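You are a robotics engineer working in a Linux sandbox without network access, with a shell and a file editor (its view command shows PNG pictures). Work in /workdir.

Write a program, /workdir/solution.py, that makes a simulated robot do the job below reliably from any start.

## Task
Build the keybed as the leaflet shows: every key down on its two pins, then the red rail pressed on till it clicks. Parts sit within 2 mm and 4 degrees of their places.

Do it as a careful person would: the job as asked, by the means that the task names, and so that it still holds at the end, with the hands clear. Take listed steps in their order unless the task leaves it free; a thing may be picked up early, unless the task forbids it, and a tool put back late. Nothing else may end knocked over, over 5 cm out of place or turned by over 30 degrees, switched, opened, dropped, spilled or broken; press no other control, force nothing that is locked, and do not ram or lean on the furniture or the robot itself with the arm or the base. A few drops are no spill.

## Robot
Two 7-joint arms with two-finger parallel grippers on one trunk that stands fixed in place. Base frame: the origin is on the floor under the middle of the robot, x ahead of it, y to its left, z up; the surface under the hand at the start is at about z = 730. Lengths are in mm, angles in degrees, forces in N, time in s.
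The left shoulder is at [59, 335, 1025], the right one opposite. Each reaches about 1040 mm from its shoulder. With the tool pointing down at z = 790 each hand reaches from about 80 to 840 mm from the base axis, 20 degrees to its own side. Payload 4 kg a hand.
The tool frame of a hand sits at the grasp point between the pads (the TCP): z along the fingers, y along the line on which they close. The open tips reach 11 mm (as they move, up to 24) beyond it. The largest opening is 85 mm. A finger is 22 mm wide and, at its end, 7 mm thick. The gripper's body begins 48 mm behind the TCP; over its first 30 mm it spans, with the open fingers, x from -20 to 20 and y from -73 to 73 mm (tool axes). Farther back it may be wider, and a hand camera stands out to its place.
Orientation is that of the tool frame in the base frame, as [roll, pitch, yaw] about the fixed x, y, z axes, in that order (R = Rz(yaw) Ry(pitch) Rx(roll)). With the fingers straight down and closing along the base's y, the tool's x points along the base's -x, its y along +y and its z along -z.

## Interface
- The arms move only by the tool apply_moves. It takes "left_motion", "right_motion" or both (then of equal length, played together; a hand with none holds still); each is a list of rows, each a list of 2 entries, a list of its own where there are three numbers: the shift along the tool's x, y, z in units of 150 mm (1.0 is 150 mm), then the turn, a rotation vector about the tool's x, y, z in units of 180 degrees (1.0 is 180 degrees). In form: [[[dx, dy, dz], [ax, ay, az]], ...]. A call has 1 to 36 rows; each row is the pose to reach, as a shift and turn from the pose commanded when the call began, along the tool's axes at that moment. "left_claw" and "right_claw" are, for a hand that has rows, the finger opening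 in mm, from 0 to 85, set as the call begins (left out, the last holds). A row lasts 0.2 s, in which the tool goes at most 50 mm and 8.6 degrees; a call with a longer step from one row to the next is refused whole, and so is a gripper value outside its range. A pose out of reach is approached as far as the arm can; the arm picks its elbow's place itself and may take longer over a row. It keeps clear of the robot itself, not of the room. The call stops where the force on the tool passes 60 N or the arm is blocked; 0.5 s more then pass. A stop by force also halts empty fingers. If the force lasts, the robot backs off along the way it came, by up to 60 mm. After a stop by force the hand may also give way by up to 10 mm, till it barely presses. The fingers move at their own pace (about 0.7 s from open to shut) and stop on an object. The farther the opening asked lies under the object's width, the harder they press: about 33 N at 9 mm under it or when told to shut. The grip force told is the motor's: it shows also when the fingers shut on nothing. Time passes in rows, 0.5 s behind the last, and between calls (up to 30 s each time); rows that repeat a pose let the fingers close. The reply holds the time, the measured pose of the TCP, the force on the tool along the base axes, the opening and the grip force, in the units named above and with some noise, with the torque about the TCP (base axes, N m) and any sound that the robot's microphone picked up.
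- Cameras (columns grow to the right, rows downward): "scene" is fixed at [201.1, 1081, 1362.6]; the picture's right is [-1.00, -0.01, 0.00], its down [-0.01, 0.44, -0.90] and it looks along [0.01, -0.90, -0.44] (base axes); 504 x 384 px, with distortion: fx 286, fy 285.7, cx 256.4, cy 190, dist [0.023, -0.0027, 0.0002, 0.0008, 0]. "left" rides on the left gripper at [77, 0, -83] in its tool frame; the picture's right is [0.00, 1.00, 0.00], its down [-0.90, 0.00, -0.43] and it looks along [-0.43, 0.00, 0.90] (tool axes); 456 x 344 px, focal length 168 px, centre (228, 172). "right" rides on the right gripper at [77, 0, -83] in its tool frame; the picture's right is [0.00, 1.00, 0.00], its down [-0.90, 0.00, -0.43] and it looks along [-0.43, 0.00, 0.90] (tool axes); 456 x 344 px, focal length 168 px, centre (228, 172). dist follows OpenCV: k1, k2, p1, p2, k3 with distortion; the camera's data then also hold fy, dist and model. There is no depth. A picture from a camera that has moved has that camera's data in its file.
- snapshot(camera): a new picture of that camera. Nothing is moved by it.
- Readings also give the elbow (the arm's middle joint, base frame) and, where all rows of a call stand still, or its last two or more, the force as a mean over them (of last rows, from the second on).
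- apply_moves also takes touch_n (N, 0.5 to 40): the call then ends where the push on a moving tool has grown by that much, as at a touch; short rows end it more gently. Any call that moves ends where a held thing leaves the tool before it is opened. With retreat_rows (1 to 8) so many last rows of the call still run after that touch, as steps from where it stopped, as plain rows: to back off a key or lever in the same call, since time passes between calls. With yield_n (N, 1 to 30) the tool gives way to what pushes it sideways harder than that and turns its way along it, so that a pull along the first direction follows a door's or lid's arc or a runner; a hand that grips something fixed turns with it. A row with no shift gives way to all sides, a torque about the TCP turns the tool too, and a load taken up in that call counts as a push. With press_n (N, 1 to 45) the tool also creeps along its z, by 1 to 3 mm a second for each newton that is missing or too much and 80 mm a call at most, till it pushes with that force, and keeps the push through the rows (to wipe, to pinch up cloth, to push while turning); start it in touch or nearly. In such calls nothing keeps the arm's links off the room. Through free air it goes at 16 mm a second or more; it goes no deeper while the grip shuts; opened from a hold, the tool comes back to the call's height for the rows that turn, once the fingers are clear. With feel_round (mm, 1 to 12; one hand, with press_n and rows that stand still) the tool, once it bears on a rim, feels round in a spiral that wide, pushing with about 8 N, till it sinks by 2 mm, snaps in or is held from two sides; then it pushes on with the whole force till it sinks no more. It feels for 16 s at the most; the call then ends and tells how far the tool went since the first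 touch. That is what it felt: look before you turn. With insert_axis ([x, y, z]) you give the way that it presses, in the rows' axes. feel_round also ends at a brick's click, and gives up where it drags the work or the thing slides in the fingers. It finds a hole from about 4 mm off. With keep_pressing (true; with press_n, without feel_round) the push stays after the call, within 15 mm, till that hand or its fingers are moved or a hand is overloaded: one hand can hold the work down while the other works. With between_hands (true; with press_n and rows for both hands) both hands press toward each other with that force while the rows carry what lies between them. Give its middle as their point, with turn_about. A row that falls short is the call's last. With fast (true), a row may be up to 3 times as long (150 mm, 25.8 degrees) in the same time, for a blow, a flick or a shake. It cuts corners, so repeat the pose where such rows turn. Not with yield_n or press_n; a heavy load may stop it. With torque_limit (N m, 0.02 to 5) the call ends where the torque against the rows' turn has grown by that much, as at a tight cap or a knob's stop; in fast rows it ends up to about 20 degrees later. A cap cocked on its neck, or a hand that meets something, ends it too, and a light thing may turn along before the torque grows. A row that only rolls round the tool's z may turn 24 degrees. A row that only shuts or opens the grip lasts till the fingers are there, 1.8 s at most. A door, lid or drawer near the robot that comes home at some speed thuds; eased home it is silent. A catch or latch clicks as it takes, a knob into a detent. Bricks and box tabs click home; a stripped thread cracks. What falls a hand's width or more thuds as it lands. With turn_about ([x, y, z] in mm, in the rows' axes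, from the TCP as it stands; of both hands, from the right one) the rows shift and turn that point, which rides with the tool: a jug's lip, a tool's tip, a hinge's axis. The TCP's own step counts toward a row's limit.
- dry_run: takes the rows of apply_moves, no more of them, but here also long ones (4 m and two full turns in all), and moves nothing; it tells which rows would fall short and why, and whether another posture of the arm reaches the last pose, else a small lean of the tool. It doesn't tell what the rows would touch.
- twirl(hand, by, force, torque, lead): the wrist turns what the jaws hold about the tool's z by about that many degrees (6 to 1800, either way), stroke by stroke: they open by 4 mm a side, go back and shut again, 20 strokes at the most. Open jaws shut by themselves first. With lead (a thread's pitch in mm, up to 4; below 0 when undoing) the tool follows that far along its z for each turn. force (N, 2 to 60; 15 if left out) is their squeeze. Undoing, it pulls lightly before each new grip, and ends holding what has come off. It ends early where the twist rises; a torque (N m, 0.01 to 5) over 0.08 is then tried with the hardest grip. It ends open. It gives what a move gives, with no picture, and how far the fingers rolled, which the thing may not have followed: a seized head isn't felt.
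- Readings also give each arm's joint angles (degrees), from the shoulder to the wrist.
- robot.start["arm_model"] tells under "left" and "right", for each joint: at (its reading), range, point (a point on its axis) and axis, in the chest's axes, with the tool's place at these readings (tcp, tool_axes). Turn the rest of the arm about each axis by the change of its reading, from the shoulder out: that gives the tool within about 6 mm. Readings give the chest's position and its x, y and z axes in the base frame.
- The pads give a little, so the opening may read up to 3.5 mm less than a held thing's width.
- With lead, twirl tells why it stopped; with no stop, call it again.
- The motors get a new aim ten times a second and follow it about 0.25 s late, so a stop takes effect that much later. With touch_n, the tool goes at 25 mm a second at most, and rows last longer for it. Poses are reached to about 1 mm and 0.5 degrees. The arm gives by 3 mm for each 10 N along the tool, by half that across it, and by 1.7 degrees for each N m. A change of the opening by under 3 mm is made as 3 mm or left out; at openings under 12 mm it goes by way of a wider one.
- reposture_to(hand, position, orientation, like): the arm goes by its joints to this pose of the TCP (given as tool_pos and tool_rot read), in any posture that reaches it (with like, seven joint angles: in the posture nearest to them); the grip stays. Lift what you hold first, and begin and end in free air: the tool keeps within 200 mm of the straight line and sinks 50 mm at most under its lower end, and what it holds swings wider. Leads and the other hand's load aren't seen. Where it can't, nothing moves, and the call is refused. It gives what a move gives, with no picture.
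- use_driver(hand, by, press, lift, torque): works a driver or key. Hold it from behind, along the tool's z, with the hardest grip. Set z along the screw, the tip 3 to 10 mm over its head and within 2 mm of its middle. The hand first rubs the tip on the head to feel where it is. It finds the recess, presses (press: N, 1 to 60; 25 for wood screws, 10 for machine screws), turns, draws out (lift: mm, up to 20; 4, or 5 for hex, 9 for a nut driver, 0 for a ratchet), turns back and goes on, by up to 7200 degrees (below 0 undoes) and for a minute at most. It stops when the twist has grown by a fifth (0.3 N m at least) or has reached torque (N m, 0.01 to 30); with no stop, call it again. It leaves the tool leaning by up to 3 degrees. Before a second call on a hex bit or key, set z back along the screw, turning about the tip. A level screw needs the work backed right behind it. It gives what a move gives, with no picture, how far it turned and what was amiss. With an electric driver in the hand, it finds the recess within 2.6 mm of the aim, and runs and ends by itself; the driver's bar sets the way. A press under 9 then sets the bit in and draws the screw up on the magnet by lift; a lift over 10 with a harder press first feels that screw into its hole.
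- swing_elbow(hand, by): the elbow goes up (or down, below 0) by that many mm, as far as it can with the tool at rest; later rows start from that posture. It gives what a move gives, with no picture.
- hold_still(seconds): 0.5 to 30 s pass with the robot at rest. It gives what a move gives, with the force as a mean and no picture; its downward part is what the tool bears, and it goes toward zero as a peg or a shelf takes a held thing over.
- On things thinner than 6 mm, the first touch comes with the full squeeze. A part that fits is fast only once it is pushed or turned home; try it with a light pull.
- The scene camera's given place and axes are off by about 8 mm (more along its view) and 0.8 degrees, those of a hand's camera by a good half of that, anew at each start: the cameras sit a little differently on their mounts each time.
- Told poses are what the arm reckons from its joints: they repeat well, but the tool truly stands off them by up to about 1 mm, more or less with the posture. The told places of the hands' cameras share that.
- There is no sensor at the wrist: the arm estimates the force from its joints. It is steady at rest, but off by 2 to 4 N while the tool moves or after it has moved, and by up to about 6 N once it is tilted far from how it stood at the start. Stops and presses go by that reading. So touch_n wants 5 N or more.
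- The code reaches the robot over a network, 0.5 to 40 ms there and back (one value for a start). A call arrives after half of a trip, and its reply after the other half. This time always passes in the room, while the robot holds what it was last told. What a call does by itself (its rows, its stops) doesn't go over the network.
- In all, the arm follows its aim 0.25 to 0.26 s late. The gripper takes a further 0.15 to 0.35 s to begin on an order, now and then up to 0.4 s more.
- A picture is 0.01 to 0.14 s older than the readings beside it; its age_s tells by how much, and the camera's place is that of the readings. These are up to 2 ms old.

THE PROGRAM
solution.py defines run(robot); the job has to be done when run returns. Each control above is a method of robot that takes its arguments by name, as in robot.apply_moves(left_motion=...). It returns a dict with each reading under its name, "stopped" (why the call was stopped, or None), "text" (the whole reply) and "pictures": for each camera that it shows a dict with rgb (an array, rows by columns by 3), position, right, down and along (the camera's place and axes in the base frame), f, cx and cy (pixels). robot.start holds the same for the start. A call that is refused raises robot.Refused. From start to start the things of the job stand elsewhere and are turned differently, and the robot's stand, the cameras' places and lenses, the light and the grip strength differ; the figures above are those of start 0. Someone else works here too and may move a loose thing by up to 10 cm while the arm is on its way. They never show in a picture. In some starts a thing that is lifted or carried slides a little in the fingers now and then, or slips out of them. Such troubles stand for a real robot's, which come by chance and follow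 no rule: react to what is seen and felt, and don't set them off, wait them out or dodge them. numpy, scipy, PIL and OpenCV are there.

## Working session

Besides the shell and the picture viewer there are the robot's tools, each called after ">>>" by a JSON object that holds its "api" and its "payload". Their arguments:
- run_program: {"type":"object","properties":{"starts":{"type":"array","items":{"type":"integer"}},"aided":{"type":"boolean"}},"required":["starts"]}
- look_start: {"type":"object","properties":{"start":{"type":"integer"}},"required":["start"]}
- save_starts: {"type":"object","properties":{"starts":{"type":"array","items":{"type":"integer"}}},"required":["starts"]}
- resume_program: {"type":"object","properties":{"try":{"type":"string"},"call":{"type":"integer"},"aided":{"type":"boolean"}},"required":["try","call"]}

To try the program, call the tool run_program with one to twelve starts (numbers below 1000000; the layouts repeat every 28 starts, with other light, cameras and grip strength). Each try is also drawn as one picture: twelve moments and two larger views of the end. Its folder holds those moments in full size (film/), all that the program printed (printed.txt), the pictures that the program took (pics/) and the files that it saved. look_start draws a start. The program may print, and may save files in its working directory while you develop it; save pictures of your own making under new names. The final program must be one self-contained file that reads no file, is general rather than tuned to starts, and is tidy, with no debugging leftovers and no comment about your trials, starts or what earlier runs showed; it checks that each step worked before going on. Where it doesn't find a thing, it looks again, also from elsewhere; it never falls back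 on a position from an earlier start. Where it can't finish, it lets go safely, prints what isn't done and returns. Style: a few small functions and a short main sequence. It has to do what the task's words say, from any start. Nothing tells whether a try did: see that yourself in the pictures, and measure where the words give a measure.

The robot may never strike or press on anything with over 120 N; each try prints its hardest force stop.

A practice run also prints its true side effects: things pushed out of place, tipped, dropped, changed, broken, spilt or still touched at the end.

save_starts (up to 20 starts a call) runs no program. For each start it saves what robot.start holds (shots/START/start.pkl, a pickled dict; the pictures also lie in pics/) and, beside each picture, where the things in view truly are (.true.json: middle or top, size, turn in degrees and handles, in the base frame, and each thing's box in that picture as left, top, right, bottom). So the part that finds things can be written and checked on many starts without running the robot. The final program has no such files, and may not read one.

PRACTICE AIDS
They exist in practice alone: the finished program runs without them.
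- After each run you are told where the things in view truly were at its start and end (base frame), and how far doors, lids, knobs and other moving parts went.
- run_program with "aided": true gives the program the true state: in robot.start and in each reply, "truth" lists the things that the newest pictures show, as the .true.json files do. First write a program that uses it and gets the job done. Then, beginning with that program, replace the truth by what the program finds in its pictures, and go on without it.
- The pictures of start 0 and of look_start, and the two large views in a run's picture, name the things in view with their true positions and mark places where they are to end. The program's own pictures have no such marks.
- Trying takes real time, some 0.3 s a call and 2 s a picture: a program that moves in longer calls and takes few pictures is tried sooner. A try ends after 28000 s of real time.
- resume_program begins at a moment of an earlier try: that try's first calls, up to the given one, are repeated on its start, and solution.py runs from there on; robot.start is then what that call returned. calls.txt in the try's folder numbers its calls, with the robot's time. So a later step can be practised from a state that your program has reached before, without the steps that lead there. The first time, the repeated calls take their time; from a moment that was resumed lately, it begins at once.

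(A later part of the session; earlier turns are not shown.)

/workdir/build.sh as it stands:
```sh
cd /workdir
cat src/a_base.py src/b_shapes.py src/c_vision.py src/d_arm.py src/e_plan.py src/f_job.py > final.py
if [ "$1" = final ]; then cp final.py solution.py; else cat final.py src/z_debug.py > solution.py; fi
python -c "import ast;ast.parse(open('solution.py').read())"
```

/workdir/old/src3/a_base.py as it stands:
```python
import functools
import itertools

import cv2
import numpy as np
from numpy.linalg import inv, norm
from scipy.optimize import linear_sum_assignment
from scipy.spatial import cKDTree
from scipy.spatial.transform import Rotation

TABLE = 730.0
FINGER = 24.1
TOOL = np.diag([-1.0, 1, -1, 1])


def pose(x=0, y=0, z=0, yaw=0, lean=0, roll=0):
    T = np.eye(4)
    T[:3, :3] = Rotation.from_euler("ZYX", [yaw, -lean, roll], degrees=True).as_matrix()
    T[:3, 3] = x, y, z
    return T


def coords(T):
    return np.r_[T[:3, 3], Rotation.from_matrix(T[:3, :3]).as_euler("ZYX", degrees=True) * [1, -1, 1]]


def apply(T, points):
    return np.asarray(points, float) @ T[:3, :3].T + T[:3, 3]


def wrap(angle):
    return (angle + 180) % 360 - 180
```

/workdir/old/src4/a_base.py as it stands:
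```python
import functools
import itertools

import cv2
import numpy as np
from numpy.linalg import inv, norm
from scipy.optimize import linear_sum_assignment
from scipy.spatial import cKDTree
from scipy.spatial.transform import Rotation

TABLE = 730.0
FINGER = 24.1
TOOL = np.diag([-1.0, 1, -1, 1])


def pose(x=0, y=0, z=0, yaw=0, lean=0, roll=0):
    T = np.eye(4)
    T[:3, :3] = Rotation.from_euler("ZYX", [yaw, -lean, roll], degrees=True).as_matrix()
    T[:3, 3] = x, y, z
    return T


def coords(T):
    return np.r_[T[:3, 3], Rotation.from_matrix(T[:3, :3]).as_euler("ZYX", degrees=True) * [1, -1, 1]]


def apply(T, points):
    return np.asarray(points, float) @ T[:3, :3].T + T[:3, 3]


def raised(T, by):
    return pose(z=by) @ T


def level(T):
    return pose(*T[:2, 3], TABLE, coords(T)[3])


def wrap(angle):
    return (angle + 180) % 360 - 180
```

```bash
cd /workdir && sh build.sh final && wc -l solution.py && sed -n 1,330p solution.py
```

```text
1153 solution.py
"""Builds the keybed: the white keys, then the black ones, each down on its pins, then the rail till it clicks.

The hands' cameras survey the mat, and box models of the parts are fitted to the edges in the pictures. Each part is
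seen again before it is gripped, and the frame before a part is lowered onto it. After a mishap the mat is surveyed
anew. Lengths are in mm and angles in degrees; a pose is a 4 x 4 matrix, in the base frame unless said otherwise."""
import contextlib
import functools
import itertools
from collections import Counter

import cv2
import numpy as np
from numpy.linalg import inv, norm
from scipy.optimize import linear_sum_assignment
from scipy.spatial import cKDTree
from scipy.spatial.transform import Rotation

TABLE = 730.0                       # height of the work surface
FINGER = 24.1                       # how far the shut fingertips reach beyond the TCP
TOOL = np.diag([-1.0, 1, -1, 1])    # the tool frame in the hand's axes


def pose(x=0, y=0, z=0, yaw=0, lean=0, roll=0):
    T = np.eye(4)
    T[:3, :3] = Rotation.from_euler("ZYX", [yaw, -lean, roll], degrees=True).as_matrix()
    T[:3, 3] = x, y, z
    return T


def coords(T):
    """The six arguments of pose() that give T."""
    return np.r_[T[:3, 3], Rotation.from_matrix(T[:3, :3]).as_euler("ZYX", degrees=True) * [1, -1, 1]]


def apply(T, points):
    return np.asarray(points, float) @ T[:3, :3].T + T[:3, 3]


def raised(T, by):
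    return pose(z=by) @ T


def level(T):
    """The pose laid flat on the table."""
    return pose(*T[:2, 3], TABLE, coords(T)[3])


def wrap(angle):
    return (angle + 180) % 360 - 180


# ---------------------------------------------------------------- shapes
# A shape is a list of boxes (x0, x1, y0, y1, z0, z1) in mm: x from front to back, y to the left, z up.

def both_sides(*boxes):
    return [side for x0, x1, y0, y1, z0, z1 in boxes
            for side in ((x0, x1, y0, y1, z0, z1), (x0, x1, -y1, -y0, z0, z1))]


def white_key(offset, width):
    """The boxes of a white key whose tail is so wide and so far off its middle."""
    y0, y1 = offset - width / 2, offset + width / 2
    return [(-20, 47.5, y0, y1, 0, 17), (-67.5, -20, -11.15, 11.15, 0, 17), (47.5, 67.5, y0, y1, 0, 10)]


def gripper(opening):
    """The boxes of the fingers, their links and the palm, in the hand's axes."""
    pad, tip = opening / 2, -24 + 13 * (opening / 85) ** 2.5
    return np.reshape(both_sides((-12, 12, pad - 0.5, pad + 9, tip - 1, tip + 42),
                                 (-10, 10, pad, pad + 16, tip + 10, 50),
                                 (-20, 20, pad + 1, pad + 36, tip + 34, 90), (-20, 20, 0, 80, 50, 100)), (-1, 3, 2))


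def fingertips(hand):
    """The height of the nearly shut fingers' lowest corner."""
    return apply(hand, [(-11, 0, -FINGER), (11, 0, -FINGER)])[:, 2].min()


def grips(places, height):
    """Hand poses in a part's axes, with the fingertips at these places and down to this height."""
    return np.array([pose(x, y, height + 11 * np.sin(np.radians(abs(lean))), yaw, lean) @ pose(z=FINGER)
                     for x, y in places for yaw in (0, 180) for lean in range(-30, 31, 5)])


def outer_edges(boxes, spacing):
    """Points along a shape's outer edges: the point, the edge's direction and the way into the shape."""
    found = []
    for box, axis, inward in itertools.product(boxes, range(3), itertools.product((1, -1), repeat=2)):
        along, inward = np.eye(3)[axis], np.insert(inward, axis, 0)
        middle = box.mean(1) - inward * np.ptp(box, axis=1) / 2
        count = int((np.ptp(box[axis]) - 2) / spacing)
        line = middle + np.outer(np.arange(count) - (count - 1) / 2, spacing * along)
        filled = sum(distance(boxes, line + np.insert(nudge, axis, 0)) < 0
                     for nudge in itertools.product((-0.05, 0.05), repeat=2))
        found += [(point, along, inward) for point in line[filled == 1]]
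    return np.array(found)


def distance(boxes, points):
    """From each point to the nearest box; below zero inside one."""
    out = np.maximum(boxes[..., 0] - points[:, None], points[:, None] - boxes[..., 1])
    return (norm(np.maximum(out, 0), axis=2) + np.minimum(out.max(2), 0)).min(1)


def hidden(boxes, points, eye):
    """Which of the points have a box between them and the eye."""
    ray = eye - points + 1e-9
    t0, t1 = ((boxes[..., i] + inset - points[:, None]) / ray[:, None] for i, inset in enumerate((0.03, -0.03)))
    enter, leave = np.minimum(t0, t1).max(2), np.maximum(t0, t1).min(2)
    return ((leave > enter) & (leave > 0) & (enter < 1)).any(1)


class Shape:
    """The first box is the one that is gripped; the first `marks` boxes show the colour that is looked for.

    The part is let go at the height `release` over its seat, and pressed at the `spot`."""

    def __init__(self, name, colour, boxes, grips, release=0.0, marks=3, spacing=2.0):
        self.name, self.colour, self.grips, self.release = name, colour, grips, release
        self.upright, self.turn = self, pose()
        self.boxes = np.reshape(boxes, (-1, 3, 2)).astype(float)
        self.marks = self.boxes[:marks]
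        self.edges = outer_edges(self.boxes, spacing)
        self.edges = self.edges[self.edges[:, 0, 2] > {"white": 9, "tan": 9}.get(colour, 0)]
        if colour == "white":
            self.edges = self.edges[self.edges[:, 2, 2] < 0]
        grid = np.mgrid[-114:115:3, -114:115:3, 5:6].reshape(3, -1).T
        self.footprint = np.vstack([grid[distance(self.boxes, grid) < 0], self.edges[:, 0]])
        self.radius, self.top = norm(self.footprint[:, :2], axis=1).max(), self.boxes[0, 2, 1]
        self.waist = self.boxes[self.boxes[:, 0].prod(1) < 0]
        self.spot = pose(0, (self.waist[:, 1].min() + self.waist[:, 1].max()) / 2, self.waist[:, 2].max())
        self.width = np.ptp(self.boxes[0, 1])
        self.middle = pose(*(self.boxes[..., 0].min(0) + self.boxes[..., 1].max(0)) / 2)


TAILS = {"C3": (4.7, 12.9), "D": (0, 12.9), "E": (-4.7, 12.9), "F": (5.04, 12.23),
         "G": (1.68, 12.23), "A": (-1.68, 12.23), "B": (-5.04, 12.23), "C4": (0, 22.3)}
WHITES = [Shape(name + " key", "white", white_key(*tail),
                grips([(x, tail[0]) for x in (0, 14, 28)], 11.2 if name in ("F", "C4") else 7), release=6.5)
          for name, tail in TAILS.items()]
BLACK = Shape("black key", "black",
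              [(-37.4, 22, -4.75, 4.75, 17, 28), (-43, 23, -5.95, 5.95, 0.7, 17), (23, 43, -5.95, 5.95, 0.7, 10)],
              grips([(-5, 0), (-20, 0), (10, 0)], 18.2), release=2)
RAIL = Shape("rail", "red", [(-112, 112, -12, 12, 0.9, 18)], grips([(24, 0)], 8), release=2)
FRAME = Shape("frame", "tan", both_sides((-64.5, 77.1, 95.3, 112, 7.5, 23.5), (60.5, 67.5, 100.5, 107.5, 23.5, 31.5))
              + [(x, x + 20, -95.3, 95.3, 7.5, 13) for x in (-50.75, -8.7, 51.25)] + [(-79, 79, -112, 112, 0, 7.5)],
              grips(itertools.product((-22, 30), (-103.65, 103.65)), 14.5), marks=2, spacing=3)
PADS = Shape("open fingers", "grey", both_sides((-10, 10, 45, 48, -5, 25)), None)
PADS.edges = np.array([(point * [1, side, 1], np.sign(np.subtract(end, start)), (1, 1, 1)) for start, end in (
    ((-8, 42.5, -10.2), (8, 42.5, -10.2)), ((10.4, 42.5, -6), (10.4, 42.5, 22)), ((-11, 44.07, -6), (-11, 44.07, 22)),
    ((-11, 49.36, 6), (-11, 49.36, 22)), ((-11, 45, 26.7), (-11, 48.5, 26.7)))
    for point in np.linspace(start, end, 12) for side in (1, -1)])
# The shapes in the order of assembly, each with its seat in the frame's axes.
LEAFLET = ([(key, pose(3.2, 23.5 * (3.5 - i), 13)) for i, key in enumerate(WHITES)]
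           + [(BLACK, pose(27.7, y, 13)) for y in (72.85, 44.65, 3.36, -23.5, -50.36)]
           + [(RAIL, pose(64, 0, 23.5, 90))])


def moved_boxes(T, boxes):
    return np.sort(apply(T, boxes.transpose(0, 2, 1)), axis=1).transpose(0, 2, 1)


def carrying(frame, shape, seat):
    """The frame's shape with one more part on it."""
    return Shape(frame.name, frame.colour, np.vstack([frame.boxes, moved_boxes(seat, shape.boxes)]), frame.grips,
                 marks=2, spacing=3)


@functools.cache
def toppled(shape, roll):
    """A shape as it lies when it has rolled over by this angle."""
    if roll == 0:
        return shape
    turn = pose(roll=roll)
    turn[2, 3] = -moved_boxes(turn, shape.boxes)[:, 2].min()
    rolled = Shape(shape.name, shape.colour, moved_boxes(turn, shape.boxes), None)
    rolled.grips = grips([(x, rolled.spot[1, 3]) for x in (shape.boxes[0, 0] + [11, -11]).clip(-30, 30)], 3)
    rolled.upright, rolled.turn, rolled.width = shape, turn, np.ptp(rolled.waist[:, 1])
    return rolled


def ways_up(shape):
    return [toppled(shape.upright, roll) for roll in ((0, 90) if shape.upright is RAIL else (0, 90, 180, 270))]


class Part:
    """A shape in a pose; `support` tells how well the last pictures bore that out, and is 0 after a move."""

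    def __init__(self, shape, place):
        self.shape, self.pose, self.support = shape, place, 0

    @property
    def on_table(self):
        return abs(self.pose[2, 3] - TABLE) < 2 and self.pose[2, 2] > 0.999

    @property
    def ready(self):
        return self.on_table and self.shape is self.shape.upright


# ---------------------------------------------------------------- seeing

def twist(x):
    """Poses from shifts and rotation vectors."""
    T = np.tile(np.eye(4), x.shape[:-1] + (1, 1))
    T[..., :3, :3], T[..., :3, 3] = Rotation.from_rotvec(x[..., 3:], degrees=True).as_matrix(), x[..., :3]
    return T


class View:
    """A picture from a hand's camera. The mount's pose is that of the hand in the camera's axes."""

    def __init__(self, picture, mount, hand, opening):
        self.picture, self.mount, self.hand, self.opening = picture, mount, hand, opening
        self.image = cv2.GaussianBlur(picture["rgb"].astype("f4"), (0, 0), 0.5)
        soft = cv2.GaussianBlur(self.image, (0, 0), 0.8)
        self.slope = np.stack(np.gradient(soft, axis=(1, 0)), axis=3) / (2 + 0.06 * soft.mean(2))[..., None, None]
        self.f, self.centre = picture["f"], np.array([picture["cx"], picture["cy"]]) - 0.5

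    @property
    def camera(self):
        return self.hand @ inv(self.mount.pose)

    def free(self):
        """1 in the pixels that the gripper does not cover."""
        (height, width), eye = self.image.shape[:2], inv(self.mount.pose)
        pixels = np.dstack(np.meshgrid(np.arange(0.5, width, 2), np.arange(0.5, height, 2))).reshape(-1, 2)
        rays = apply(eye, 300 * np.c_[(pixels - self.centre) / self.f, np.ones(len(pixels))])
        covered = hidden(gripper(self.opening), rays, eye[:3, 3]).reshape(height // 2, -1)
        return np.pad(cv2.resize(1 - covered.astype("f4"), (width, height))[3:-3, 3:-3], 3)

    def project(self, points):
        """Pixels of points in the camera's axes, and which of them show."""
        uv = points[..., :2] / np.maximum(points[..., 2:], 1) * self.f + self.centre
        return uv, (self.at(self.free, uv) > 0.9) & (points[..., 2] > 15)

    @staticmethod
    def at(image, uv):
        return image[(uv[..., 1] + 0.5).astype(int).clip(0, image.shape[0] - 1),
                     (uv[..., 0] + 0.5).astype(int).clip(0, image.shape[1] - 1)]

    def edges(self, uv, normal, reach, rise):
        """For each pixel, the offset along its normal to the likeliest edge, and a weight for that edge.

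        With rise, only edges count where it gets brighter that way."""
        steps = np.arange(-reach - 1.5, reach + 1.51, 0.5)
        beside = (normal[:, ::-1] * [1, -1])[:, None] * np.array([[-1], [0], [1]])
        grid = (uv[:, None] + normal[:, None] * steps[:, None])[:, :, None] + beside[:, None]
        profile = cv2.remap(self.image, grid.reshape(len(uv), -1, 2).astype("f4"), None, cv2.INTER_CUBIC,
                            borderMode=cv2.BORDER_REPLICATE).reshape(len(uv), -1, 3, 3).mean(2)
        change, steps = profile[:, 2:] - profile[:, :-2], steps[2:-2]
        slope = norm(change, axis=2) * (rise * change.sum(2) >= 0)
        before, at, after = slope[:, :-2], slope[:, 1:-1], slope[:, 2:]
        peak = at * (at >= before) * (at >= after)
        best = np.arange(len(uv)), (peak * np.exp(-0.85 * (steps / reach) ** 2)).argmax(1)
        finer = 0.25 * (before - after) / np.minimum(before - 2 * at + after, -1e-6)
        grain = 2 + 0.06 * profile.mean((1, 2))
        return steps[best[1]] + finer[best].clip(-0.25, 0.25), peak[best] / (peak[best] + grain)


def outline(view, part, others):
    """The part's edge points that should stand out in a view: in its own axes, their directions, pixels and normals."""
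    shape, to_camera = part.shape, inv(view.camera) @ part.pose
    eye = inv(to_camera)[:3, 3]
    uv, shown = view.project(apply(to_camera, shape.edges[:, 0]))
    for other in [part] + [p for p in others if p is not part and norm((p.pose - part.pose)[:3, 3]) < 150]:
        there = inv(other.pose) @ part.pose
        shown[shown] = ~hidden(other.shape.boxes, apply(there, shape.edges[shown, 0]), apply(there, eye))
    uv, (points, along, inward) = uv[shown], shape.edges[shown].transpose(1, 0, 2)
    tangent, inside = (view.project(apply(to_camera, points + 0.1 * d))[0] - uv for d in (along, inward * [1, 1, 0]))
    tangent /= norm(tangent, axis=1, keepdims=True) + 1e-12
    normal = tangent[:, ::-1] * [-1, 1]
    normal[np.sum(normal * inside, axis=1) < 0] *= -1
    clear = slice(None)
    if shape.colour == "black":
        aside = np.cross(along, points - eye)
        aside *= 0.3 / (norm(aside, axis=1, keepdims=True) + 1e-9)
        clear = ~np.all([hidden(shape.boxes, 2 * (points + s * aside) - eye, eye) for s in (-1, 1)], axis=0)
    elif shape.colour != "white":
        across, lengthwise = (abs(d @ uv.T - np.sum(d * uv, axis=1, keepdims=True)) for d in (normal, tangent))
        clear = ~((across > 0.4) & (across < 2.5) & (lengthwise < 2)).any(1)
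    return points[clear], along[clear], uv[clear], normal[clear]


def sightings(part, views, others):
    """The views that show the part well, each with the part's outline in it."""
    for view in views:
        if norm((view.camera - part.pose)[:3, 3]) < 450:
            seen = outline(view, part, others)
            if len(seen[0]) > 15:
                yield view, *seen


def scan(part, views, others, moves):
    """Moves the part by that one of the moves which lays most of its outline on edges."""
    score = np.zeros(len(moves))
    for view, points, along, _, normal in sightings(part, views, others):
        use = (along[:, 0] == 0) | (np.arange(len(points)) % 2 == 0)
        to_camera = inv(view.camera) @ part.pose @ moves
        uv, shown = view.project(points[use] @ to_camera[:, :3, :3].transpose(0, 2, 1) + to_camera[:, None, :3, 3])
        change = np.einsum("mncd,nd->mnc", view.at(view.slope, uv), normal[use].astype("f4"))
        strength = norm(change, axis=2) * ((change.sum(2) > 0) | (part.shape.colour != "white"))
        score += np.where(shown, strength / (strength + 1.5), 0.2).sum(1)
    part.pose = part.pose @ moves[np.argmax((score + 1) * (1 - 0.002 * norm(moves[:, :3, 3], axis=1)))]


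def support(part, views, others=()):
    """The share of the part's outline on which the pictures do show an edge; ends count as much as sides."""
    hits, counts = np.zeros(2), np.array([6.0, 1.5]) * len(views)
    for view, _, along, uv, normal in sightings(part, views, others):
        offset, weight = view.edges(uv, normal, 2, part.shape.colour == "white")
        hits += np.bincount(along[:, 0] == 0, weight * np.exp(-(offset / 0.7) ** 2), 2)
        counts += np.bincount(along[:, 0] == 0, minlength=2)
    return np.mean(hits / counts)


LYING, MOUNTED = (30, 30, 0.05, 0.02, 0.02, 20), (0.01, 0.01, 0.01, 0.6, 0.6, 0.6)
STENCILS = [WHITES[i] for i in (0, 1, 2, 7)]
NEARBY = np.array([pose(x, y, 0, yaw)
                   for x in np.arange(-20, 21, 2.5) for y in range(-8, 9, 2) for yaw in range(-12, 13, 3)])
IN_PLACE = pose()[None]


def fit(play, views, others, reaches=(2.5, 2, 1.5)):
    """Moves parts (and the cameras' mounts) till the outlines lie on the pictures' edges.

    play tells for each of them how far it may be off: mm along, then degrees about its x, y and z."""
    start = {part: part.pose for part in play}
    slot = {part: slice(6 * i, 6 * i + 6) for i, part in enumerate(play)}
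```

```bash
cd /workdir && sed -n 330,760p solution.py
```

```text
    slot = {part: slice(6 * i, 6 * i + 6) for i, part in enumerate(play)}
    prior = np.concatenate(list(play.values())) ** -2.0
    x = np.zeros(len(prior))
    for reach in reaches:
        rows = [np.zeros((0, len(x) + 2))]
        for part in (part for part in play if part.shape):
            for view, points, _, uv, normal in sightings(part, views, others):
                offset, weight = view.edges(uv, normal, reach, part.shape.colour == "white")
                to_camera = inv(view.camera) @ part.pose
                seen = apply(to_camera, points)
                pull = view.f / seen[:, 2:] * np.c_[normal, -np.sum(normal * seen[:, :2], axis=1) / seen[:, 2]]
                rows.append(np.c_[np.zeros((len(points), len(x))), offset, weight])
                for moved, axes in ((part, to_camera), (view.mount, view.mount.pose)):
                    if moved in play:
                        own = pull @ axes[:3, :3]
                        rows[-1][:, slot[moved]] = np.c_[own, np.radians(np.cross(apply(inv(axes), seen), own))]
        rows = np.vstack(rows)
        J, offset, weight, step = rows[:, :-2], rows[:, -2], rows[:, -1], np.zeros(len(x))
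        for scale in np.linspace(reach / 2, reach / 5, 6):
            w = (weight / 0.5) ** 2 / (1 + ((offset - J @ step) / scale) ** 2) ** 1.5
            step = np.linalg.solve(J.T @ (J * w[:, None]) + np.diag(prior), J.T @ (w * offset) - prior * x)
        x += step
        for part in play:
            part.pose = start[part] @ twist(x[slot[part]])


def find_pads(views):
    """Corrects the place of a hand's camera by where the open fingers show in its pictures."""
    mount, pads = views[0].mount, Part(PADS, pose())
    steady = np.median([view.picture["rgb"] for view in views], axis=0)
    view = View({**views[0].picture, "rgb": steady}, mount, pose(), 85)
    view.free = np.ones(view.image.shape[:2])
    shifts = np.array([pose(*shift) for shift in itertools.product(np.arange(-18, 19, 1.5), repeat=3)])
    mount.pose = mount.pose @ refine(pads, [view], [], shifts, (9, 9, 9, 0.01, 0.01, 0.01)).pose


GRID = 2.0
MAP_X, MAP_Y = np.arange(260, 960, GRID), np.arange(-640, 640, GRID)
COLOURS = {"white": lambda r, g, b: np.minimum(np.minimum(r, g), b),
           "black": lambda r, g, b: 1.5 * np.minimum(np.minimum(r, g), b) - 2.5 * np.maximum(np.maximum(r, g), b),
           "red": lambda r, g, b: r - np.maximum(g, b),
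           "green": lambda r, g, b: g - np.maximum(r, b),
           "tan": lambda r, g, b: np.minimum(r, g) - b}


def colour_map(views, colour, height):
    """From above, how much more than elsewhere most views show a colour at a height over the table."""
    points = np.dstack(np.meshgrid(MAP_X, MAP_Y, TABLE + height, indexing="ij"))
    layers = []
    for view in views:
        seen = apply(inv(view.camera), points)
        uv, shown = view.project(seen)
        rgb = cv2.remap(view.image, uv.astype("f4"), None, cv2.INTER_LINEAR)
        shown &= norm(seen, axis=2) < 1.8 * (view.camera[2, 3] - TABLE)
        layers.append(np.where(shown, COLOURS[colour](*cv2.split(np.log(rgb + 12))), np.nan))
    count = np.isfinite(layers).sum(0)
    middle = np.take_along_axis(np.sort(layers, axis=0), (count[None] - (colour != "black")) // 2, 0)[0]
    return np.where(count > 1, middle - np.nanmedian(middle), np.nan)


def slopes(image):
    return np.dstack(np.gradient(cv2.GaussianBlur(image.astype("f4"), (0, 0), 0.8)))


def guesses(shapes, views, rest=0, around=(610, 0), within=640):
    """Parts of these shapes wherever their outline from above matches the colour map, the best first.

    rest is the height over the table at which they lie."""
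    colour, rows, columns = shapes[0].colour, abs(MAP_X - around[0]) <= within, abs(MAP_Y - around[1]) <= within
    shown = colour_map(views, colour, rest + (8 if colour == "black" else shapes[0].top))[rows][:, columns].clip(-0.2)
    field = slopes(shown)
    field = np.nan_to_num(np.dstack([field / (norm(field, axis=2, keepdims=True) + 0.03), (2 * shown).clip(0, 1)]))
    span = int(abs(shapes[0].marks[:, :2]).max() * 1.25 / GRID) + 3
    grid = np.mgrid[-span:span + 1, -span:span + 1].transpose(1, 2, 0) * GRID
    best, which = np.zeros(shown.shape, "f4"), np.zeros(shown.shape, int)
    tries = list(itertools.product(shapes, range(0, 360, 4)))
    for i, (shape, yaw) in enumerate(tries):
        points = grid.reshape(-1, 2) @ pose(yaw=yaw)[:2, :2]
        shadow = 2.3 * (colour == "black" and shape is not BLACK)
        inside = np.clip(0.5 - (distance(shape.marks[:, :2], points) - shadow) / GRID, 0, 1).reshape(grid.shape[:2])
        rim = slopes(inside)
        stencil = np.dstack([rim / norm(rim, axis=2).sum(), inside / inside.sum()])
        dx, dy, filled = (cv2.filter2D(field[..., k], -1, stencil[..., k]) for k in range(3))
        match = (dx + dy) * filled
        which[match > best] = i
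        best = np.maximum(best, match)
    peaks = np.argwhere((best == cv2.dilate(best, np.ones((7, 7)))) & (best > 0.05))
    for i, j in sorted(peaks, key=lambda peak: -best[tuple(peak)]):
        shape, yaw = tries[which[i, j]]
        yield Part(shape, pose(MAP_X[rows][i], MAP_Y[columns][j], TABLE + rest, yaw))


def gap(part, other):
    """The room between two parts, seen from above."""
    if norm((part.pose - other.pose)[:2, 3]) > part.shape.radius + other.shape.radius + 30:
        return 30
    points = apply(inv(other.pose) @ part.pose, part.shape.footprint)
    return distance(other.shape.boxes[:, :2], points[:, :2]).min()


def apart(parts, count, taken=()):
    """The first parts that overlap neither each other nor the taken ones."""
    kept = []
    for part in parts:
        if len(kept) == count:
            break
        if all(gap(part, other) > -1 for other in [*taken, *kept]):
            kept.append(part)
    return kept


def refine(part, views, others, moves=NEARBY, play=LYING):
    """Fits a part to the pictures, first coarsely and then finely."""
    scan(part, views, others, moves)
    fit({part: play}, views, others)
    part.support = support(part, views, others)
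    return part


def identify(places, wanted, views, others):
    """Tells which of the wanted shapes lies at which of the places."""
    table = [{kind: refine(Part(kind, place.pose), views, others, IN_PLACE) for kind in set(wanted)}
             for place in places]
    scores = np.reshape([row[shape].support for row in table for shape in wanted], (len(places), len(wanted)))
    return [table[i][wanted[j]] for i, j in zip(*linear_sum_assignment(scores, maximize=True))]


def search(wanted, views, others, least=0.2):
    """Finds parts of the wanted shapes, which are all of one colour and lie upright on the table."""
    stencils = STENCILS if wanted[0] in WHITES else wanted[:1]
    clear = (guess for guess in guesses(stencils, views) if all(gap(guess, other) > -1 for other in others))
    clear = list(itertools.islice(clear, 3 if wanted[0].colour in ("tan", "red") else 25))
    fitted = [refine(Part(guess.shape, guess.pose @ pose(yaw=yaw)), views, others) for yaw in (0, 180)
              for guess in clear]
    places = apart(sorted(fitted, key=lambda part: -part.support), len(wanted) + 1, others)
    return [part for part in identify(places, wanted, views, others) if part.support > least]


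TUMBLED = (8, 8, 8, 15, 8, 8)
JOLTS = np.random.default_rng(0).normal(size=(700, 6)) * [5, 2.5, 6, 16, 8, 2.5]


def overlap(part, others):
    """The share of a part that is sunk in the table or in other parts."""
    points = apply(part.pose, [(x, *box[1:].mean(1)) for box in part.shape.boxes for x in np.linspace(*box[0], 9)])
    return np.mean(np.any([points[:, 2] < TABLE] + [distance(other.shape.boxes, apply(inv(other.pose), points)) < 1
                                                    for other in others], axis=0))


def jolt(part, views, others, shares):
    """Fits a part that may lie tilted and at any height."""
    pivot = pose(0, 0, 0.7 * part.shape.top)
    for share in shares:
        scan(part, views, others, pivot @ twist(share * JOLTS) @ inv(pivot))
    fit({part: TUMBLED}, views, others)
    part.support = support(part, views, others) * (1 - overlap(part, others)) ** 2
    return part


def settle(part, views, others):
    """The part on whichever side is lowest, and flat on the table if the pictures bear that out."""
    upright = part.pose @ part.shape.turn
    part.shape = max(ways_up(part.shape), key=lambda shape: (upright @ inv(shape.turn))[2, 2])
    part.pose = upright @ inv(part.shape.turn)
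    flat = refine(Part(part.shape, level(part.pose)), views, others)
    return flat if flat.support * (1 - overlap(flat, others)) ** 2 > 0.9 * part.support else part


def hunt(lost, within, mat, views, others):
    """Looks for a part round where it last was, whichever way up it lies and whatever it lies on."""
    def doubt(part):
        return part.support * (norm((part.pose - lost.pose)[:2, 3]) / 4000 - 1 - 0.08 * part.on_table)

    tries = [Part(lost.shape, place) for place in (lost.pose, level(lost.pose), raised(level(lost.pose), 13))]
    for shape, rest in itertools.product(ways_up(lost.shape), (0, 12, 25)):
        clear = (guess for guess in guesses([shape], views, rest, lost.pose[:2, 3], within + shape.radius)
                 if overlap(guess, others) < 0.5 and cv2.pointPolygonTest(mat, tuple(guess.pose[:2, 3]), True) > 8)
        tries += itertools.islice(clear, 3 if rest else 5)
    found = [jolt(part, views, others, (1, 0.4)) for part in tries] + search([lost.shape.upright], views, others)
    for part, shape, yaw in itertools.product(sorted(found, key=doubt)[:2], ways_up(lost.shape), (0, 180)):
        turned = Part(shape, part.pose @ part.shape.middle @ pose(yaw=yaw) @ inv(shape.middle))
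        found.append(jolt(turned, views, others, (1, 0.4, 0.2)))
    return min((settle(part, views, others) for part in sorted(found, key=doubt)[:4]), key=doubt)


def calibrate(views):
    """Finds how the cameras sit on the hands: by the open fingers, then by the empty frame and the bright parts."""
    mounts, found = dict.fromkeys((view.mount for view in views), MOUNTED), []
    for mount in mounts:
        find_pads([view for view in views if view.mount is mount])
    for wanted in ([FRAME], [RAIL], WHITES):
        found += search(wanted, views, found)
        fit({**dict.fromkeys(found, LYING), **mounts}, views, found, (4, 3, 2, 2))
    fit({**dict.fromkeys(found, LYING), **mounts}, views, found)


# ---------------------------------------------------------------- moving

UPPER_ARM, FOREARM, WRIST = 421, 314, 310


class Mishap(Exception):
    """A step did not go as it should."""


class Arm:
    """Poses are the hand's: z up along the fingers, y the way they close, the camera on the side of -x.

    `hand` is the measured pose, `aim` the coordinates last commanded, `load` the held part and the grip on it."""

    def __init__(self, robot, side):
        self.robot, self.side, self.sign = robot, side, 1 if side == "left" else -1
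        self.shoulder = np.array([59, 335 * self.sign, 1025])
        self.rest = pose(330, 480 * self.sign, 980, 90 * self.sign)
        self.load, self.parked, self.clicked = None, False, False
        self.read(robot.start)
        picture, camera = robot.start["pictures"][side], pose()
        axes = np.transpose([picture["right"], picture["down"], picture["along"]])
        camera[:3, :3], camera[:3, 3] = Rotation.from_matrix(axes).as_matrix(), picture["position"]
        self.mount, self.aim = Part(None, inv(camera) @ self.hand), coords(self.hand)

    def read(self, reply):
        roll, pitch, yaw = reply[self.side + "_tool_rot"]
        self.hand = pose(*reply[self.side + "_tool_pos"], yaw, -pitch, roll) @ TOOL
        self.opening, self.stopped = reply[self.side + "_opening"], bool(reply.get("stopped"))
        self.clicked |= any(sound in str(reply.get("heard")) for sound in ("snap", "click"))

    def look(self):
        return View(self.robot.snapshot(camera=self.side)["pictures"][self.side], self.mount, self.hand, self.opening)

    def wrist(self, hand):
        """The wrist as seen from the shoulder, and how far its last joint is wound (0 to 360)."""
        wrist = hand[..., :3, 3] + WRIST * hand[..., :3, 2] - self.shoulder
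        turn = np.arctan2(hand[..., 1, 0], hand[..., 0, 0]) - np.arctan2(wrist[..., 1], wrist[..., 0])
        return wrist, (self.sign * np.degrees(turn) + 15) % 360

    def strain(self, hand):
        """0 where a pose is easy for the arm, 1 or more where it is out of reach."""
        wrist, wound = self.wrist(hand)
        span, out = norm(wrist, axis=-1), norm(wrist[..., :2], axis=-1)
        inner = np.arccos(np.clip((span ** 2 + FOREARM ** 2 - UPPER_ARM ** 2) / (2 * FOREARM * span), -1, 1))
        dip = inner - np.arcsin(wrist[..., 2] / span)
        outward = np.sum(wrist[..., :2] * hand[..., :2, 2], axis=-1) / out
        bend = np.degrees(np.arccos(np.sin(dip) * hand[..., 2, 2] - np.cos(dip) * outward))
        return np.max([(span - 660) / 60, (370 - out) / 70, (bend - 85) / 20, (30 - bend) / 15,
                       (abs(wound - 180) - 150) / 20], axis=0).clip(0)

    def follow(self, path, **options):
        """Goes through these coordinates; tells whether something stopped it."""
        self.parked = False
        path = [aim for leg in zip([self.aim, *path], path) for aim in self.line(*leg, 45)]
        for first in range(0, len(path), 22):
            aims = path[first:first + 22]
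            steps = [inv(pose(*self.aim) @ TOOL) @ pose(*aim) @ TOOL for aim in aims]
            rows = [[(step[:3, 3] / 150).tolist(), (Rotation.from_matrix(step[:3, :3]).as_rotvec() / np.pi).tolist()]
                    for step in steps]
            self.read(self.robot.apply_moves(**{self.side + "_motion": rows}, **options))
            if self.stopped:
                way = np.linspace([self.aim, *aims[:-1]], aims, 30).reshape(-1, 6)
                self.aim = way[norm(way - self.nearest(self.hand, way[len(way) // 2]), axis=1).argmin()]
                return True
            self.aim = aims[-1]
        return False

    @staticmethod
    def nearest(hand, near):
        """The coordinates of a pose, with the yaw within half a turn of the given ones."""
        goal = coords(hand)
        goal[3] = near[3] + wrap(goal[3] - near[3])
        return goal

    @staticmethod
    def line(start, end, step):
        rows = int(max(norm((end - start)[:3]) / step, norm((end - start)[3:]) / 7)) + 1
        return list(np.linspace(start, end, rows + 1)[1:])

    def move(self, hand, step=20, **options):
        """Goes straight to a pose; tells whether something stopped it."""
        path = self.line(self.aim, self.nearest(hand, self.aim), step)
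        return self.follow(path + path[-1:], **options)

    def trim(self, share):
        """In free air: lets the next move make up for this share of what the last one missed."""
        error = self.nearest(self.hand, self.aim) - self.aim
        self.aim = self.aim + share * error
        return abs(error).max()

    def push(self, force, rows, **options):
        """Pushes straight down, however the hand leans."""
        down = -(pose(*self.aim) @ TOOL)[2, :3]
        return self.follow([self.aim] * rows, press_n=force, insert_axis=down.tolist(), **options)

    def rise(self, by):
        """Goes straight up into free air."""
        self.move(raised(pose(*self.aim), by), step=8)
        self.trim(1)

    def set_fingers(self, opening):
        self.follow([self.aim] * 2, **{self.side + "_claw": float(opening)})

    def in_reach(self, aim):
        """These coordinates, drawn toward the shoulder or away from it as far as the arm needs."""
        wrist = self.wrist(pose(*aim))[0]
        out = norm(wrist[:2])
        return aim + np.r_[wrist[:2] * (np.clip(out, 300, np.sqrt(718 ** 2 - wrist[2] ** 2)) / out - 1), 0, 0, 0, 0]

    def travel(self, hand, height=130, step=35, fence=np.asarray):
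        """Goes to a pose by way of the air over the table, turning the way that the wrist can."""
        goal, (wrist, wound) = coords(hand), self.wrist(hand)
        goal[3] = np.degrees(np.arctan2(wrist[1], wrist[0])) + self.sign * (wound - 15)
        up, over = self.aim.copy(), goal.copy()
        up[2], over[2] = max(up[2], TABLE + height), max(over[2], TABLE + height)
        across = [fence(aim) for aim in self.line(up, over, step)]
        path = (self.line(self.aim, up, 0.8 * step) + self.line(up, across[0], step) + across[1:]
                + self.line(across[-1], goal, 0.7 * step))
        if self.follow([self.in_reach(aim) for aim in path] + [goal]) or self.trim(0.5) > 6:
            raise Mishap(f"the {self.side} arm was stopped on its way")

    def unwind(self):
        """Goes by the joints to the resting place, with the elbow up and the wrist in the middle of its turn."""
        yaw, pitch, roll = coords(self.rest @ TOOL)[3:] * [1, -1, 1]
        try:
            self.read(self.robot.reposture_to(hand=self.side, position=self.rest[:3, 3].tolist(),
                                              orientation=[roll, pitch, yaw], like=[-36, 35, -15, 85, 10, 60, 118]))
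            self.aim = coords(self.hand)
        except self.robot.Refused:
            self.trim(1)

    def park(self):
        """Goes out of the other arm's way."""
        if not self.parked:
            try:
                self.travel(self.rest)
            except Mishap:
                self.rise(60)
            self.unwind()
        self.parked = True


# ---------------------------------------------------------------- planning

# Where the left hand takes its pictures of the table (x, y, yaw, lean); the right one mirrors it.
SURVEY = [(560, 400, 15, -10), (560, 130, 15, -10), (700, 130, 15, 5), (690, 90, 90, 0), (700, 350, 90, 0),
          (750, 400, 180, -25), (740, 130, 180, -25), (480, 260, 180, 0), (420, 400, 90, 0), (420, 110, 90, 0)]
CAMERA = np.reshape([-100, 0, -25, 25, 60, 110], (1, 3, 2))
CORNERS = np.array([corner for box in [*gripper(25), *CAMERA] for corner in itertools.product(*box)])
HOVER = 45


class Bench:
    """The arms, and what is known of the table: the frame with what sits on it, the loose parts and the mat.

    Phantoms are fallen parts that seemed to be seen, but on which the fingers shut in vain."""

    def __init__(self, robot):
        self.robot, self.arms = robot, [Arm(robot, "left"), Arm(robot, "right")]
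        self.frame, self.loose, self.phantoms, self.missing = None, [], [], [shape for shape, _ in LEAFLET]
        self.mat, self.wall, self.luck, self.mishaps = None, None, np.random.default_rng(0), 0

    @property
    def parts(self):
        return [self.frame] + self.loose

    @property
    def unseen(self):
        return list((Counter(self.missing) - Counter(part.shape.upright for part in self.loose)).elements())

    def use(self, arm):
        """Gives this arm the table to itself."""
        for other in self.arms:
            if other is not arm:
                other.park()
        return arm


def tour(bench):
    """Pictures of the whole table, from somewhat other places each time."""
    views = []
    for arm in bench.arms:
        arm.set_fingers(85)
        for x, y, yaw, lean in SURVEY + bench.luck.uniform(-1, 1, (len(SURVEY), 4)) * [15, 30, 5, 2]:
            bench.use(arm).travel(pose(x, y * arm.sign, 900, yaw * arm.sign, lean))
            views.append(arm.look())
    return views


def find_frame(bench, views):
    if not bench.frame or refine(bench.frame, views, []).support < 0.4:
        frames = search([bench.frame.shape if bench.frame else FRAME], views, [])
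        if not frames:
            raise Mishap("the frame is not to be seen")
        bench.frame = frames[0]


def find_mat(views):
    """The outline of the green mat."""
    green = colour_map(views, "green", 0)
    green = cv2.morphologyEx((green > 0.7 * np.nanpercentile(green, 95)).astype("u1"), cv2.MORPH_OPEN, np.ones((3, 3)))
    _, labels, sizes, _ = cv2.connectedComponentsWithStats(green)
    cells = np.argwhere(labels == 1 + sizes[1:, cv2.CC_STAT_AREA].argmax())
    return cv2.convexHull(np.c_[MAP_X[cells[:, 0]], MAP_Y[cells[:, 1]]].astype("f4"))


def find_strays(bench, views):
    """Looks for the loose parts that have moved, and for those that were not seen so far."""
    strays = [(part, 110 * max(bench.mishaps, 1)) for part in bench.loose
              if not (part.support and part.ready and refine(part, views, [bench.frame]).support > 0.35)]
    strays += [(Part(shape, pose(610, 0, TABLE)), 640) for shape in bench.unseen]
    bench.loose = [part for part in bench.loose if part not in dict(strays)]
    for stray, within in strays:
        part = hunt(stray, within, bench.mat, views, bench.parts + bench.phantoms * (bench.mishaps % 3 > 0))
        bench.loose += [part] * bool(part.support > 0.3)
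    whites = [part for part in bench.loose if part.ready and part.shape in WHITES]
    bench.loose = [part for part in bench.loose if part not in whites]
    bench.loose += identify(whites, [part.shape for part in whites], views, bench.parts)


def survey(bench):
    """Finds the mat, the frame, the loose parts, and how far out the hands may go: behind the mat stand leaflets."""
    views = tour(bench)
    if bench.frame:
        find_frame(bench, views)
        find_strays(bench, views)
    else:
        calibrate(views)
        find_frame(bench, views)
        bench.mat = find_mat(views)
        bench.wall = bench.mat[:, 0, 0].max() - 10
        for wanted in ([RAIL], WHITES, [BLACK] * 5):
            bench.loose += search(wanted, views, bench.parts, 0.3)
    bench.wall = max(bench.wall, *(apply(part.pose, part.shape.footprint)[:, 0].max() for part in bench.parts))
```

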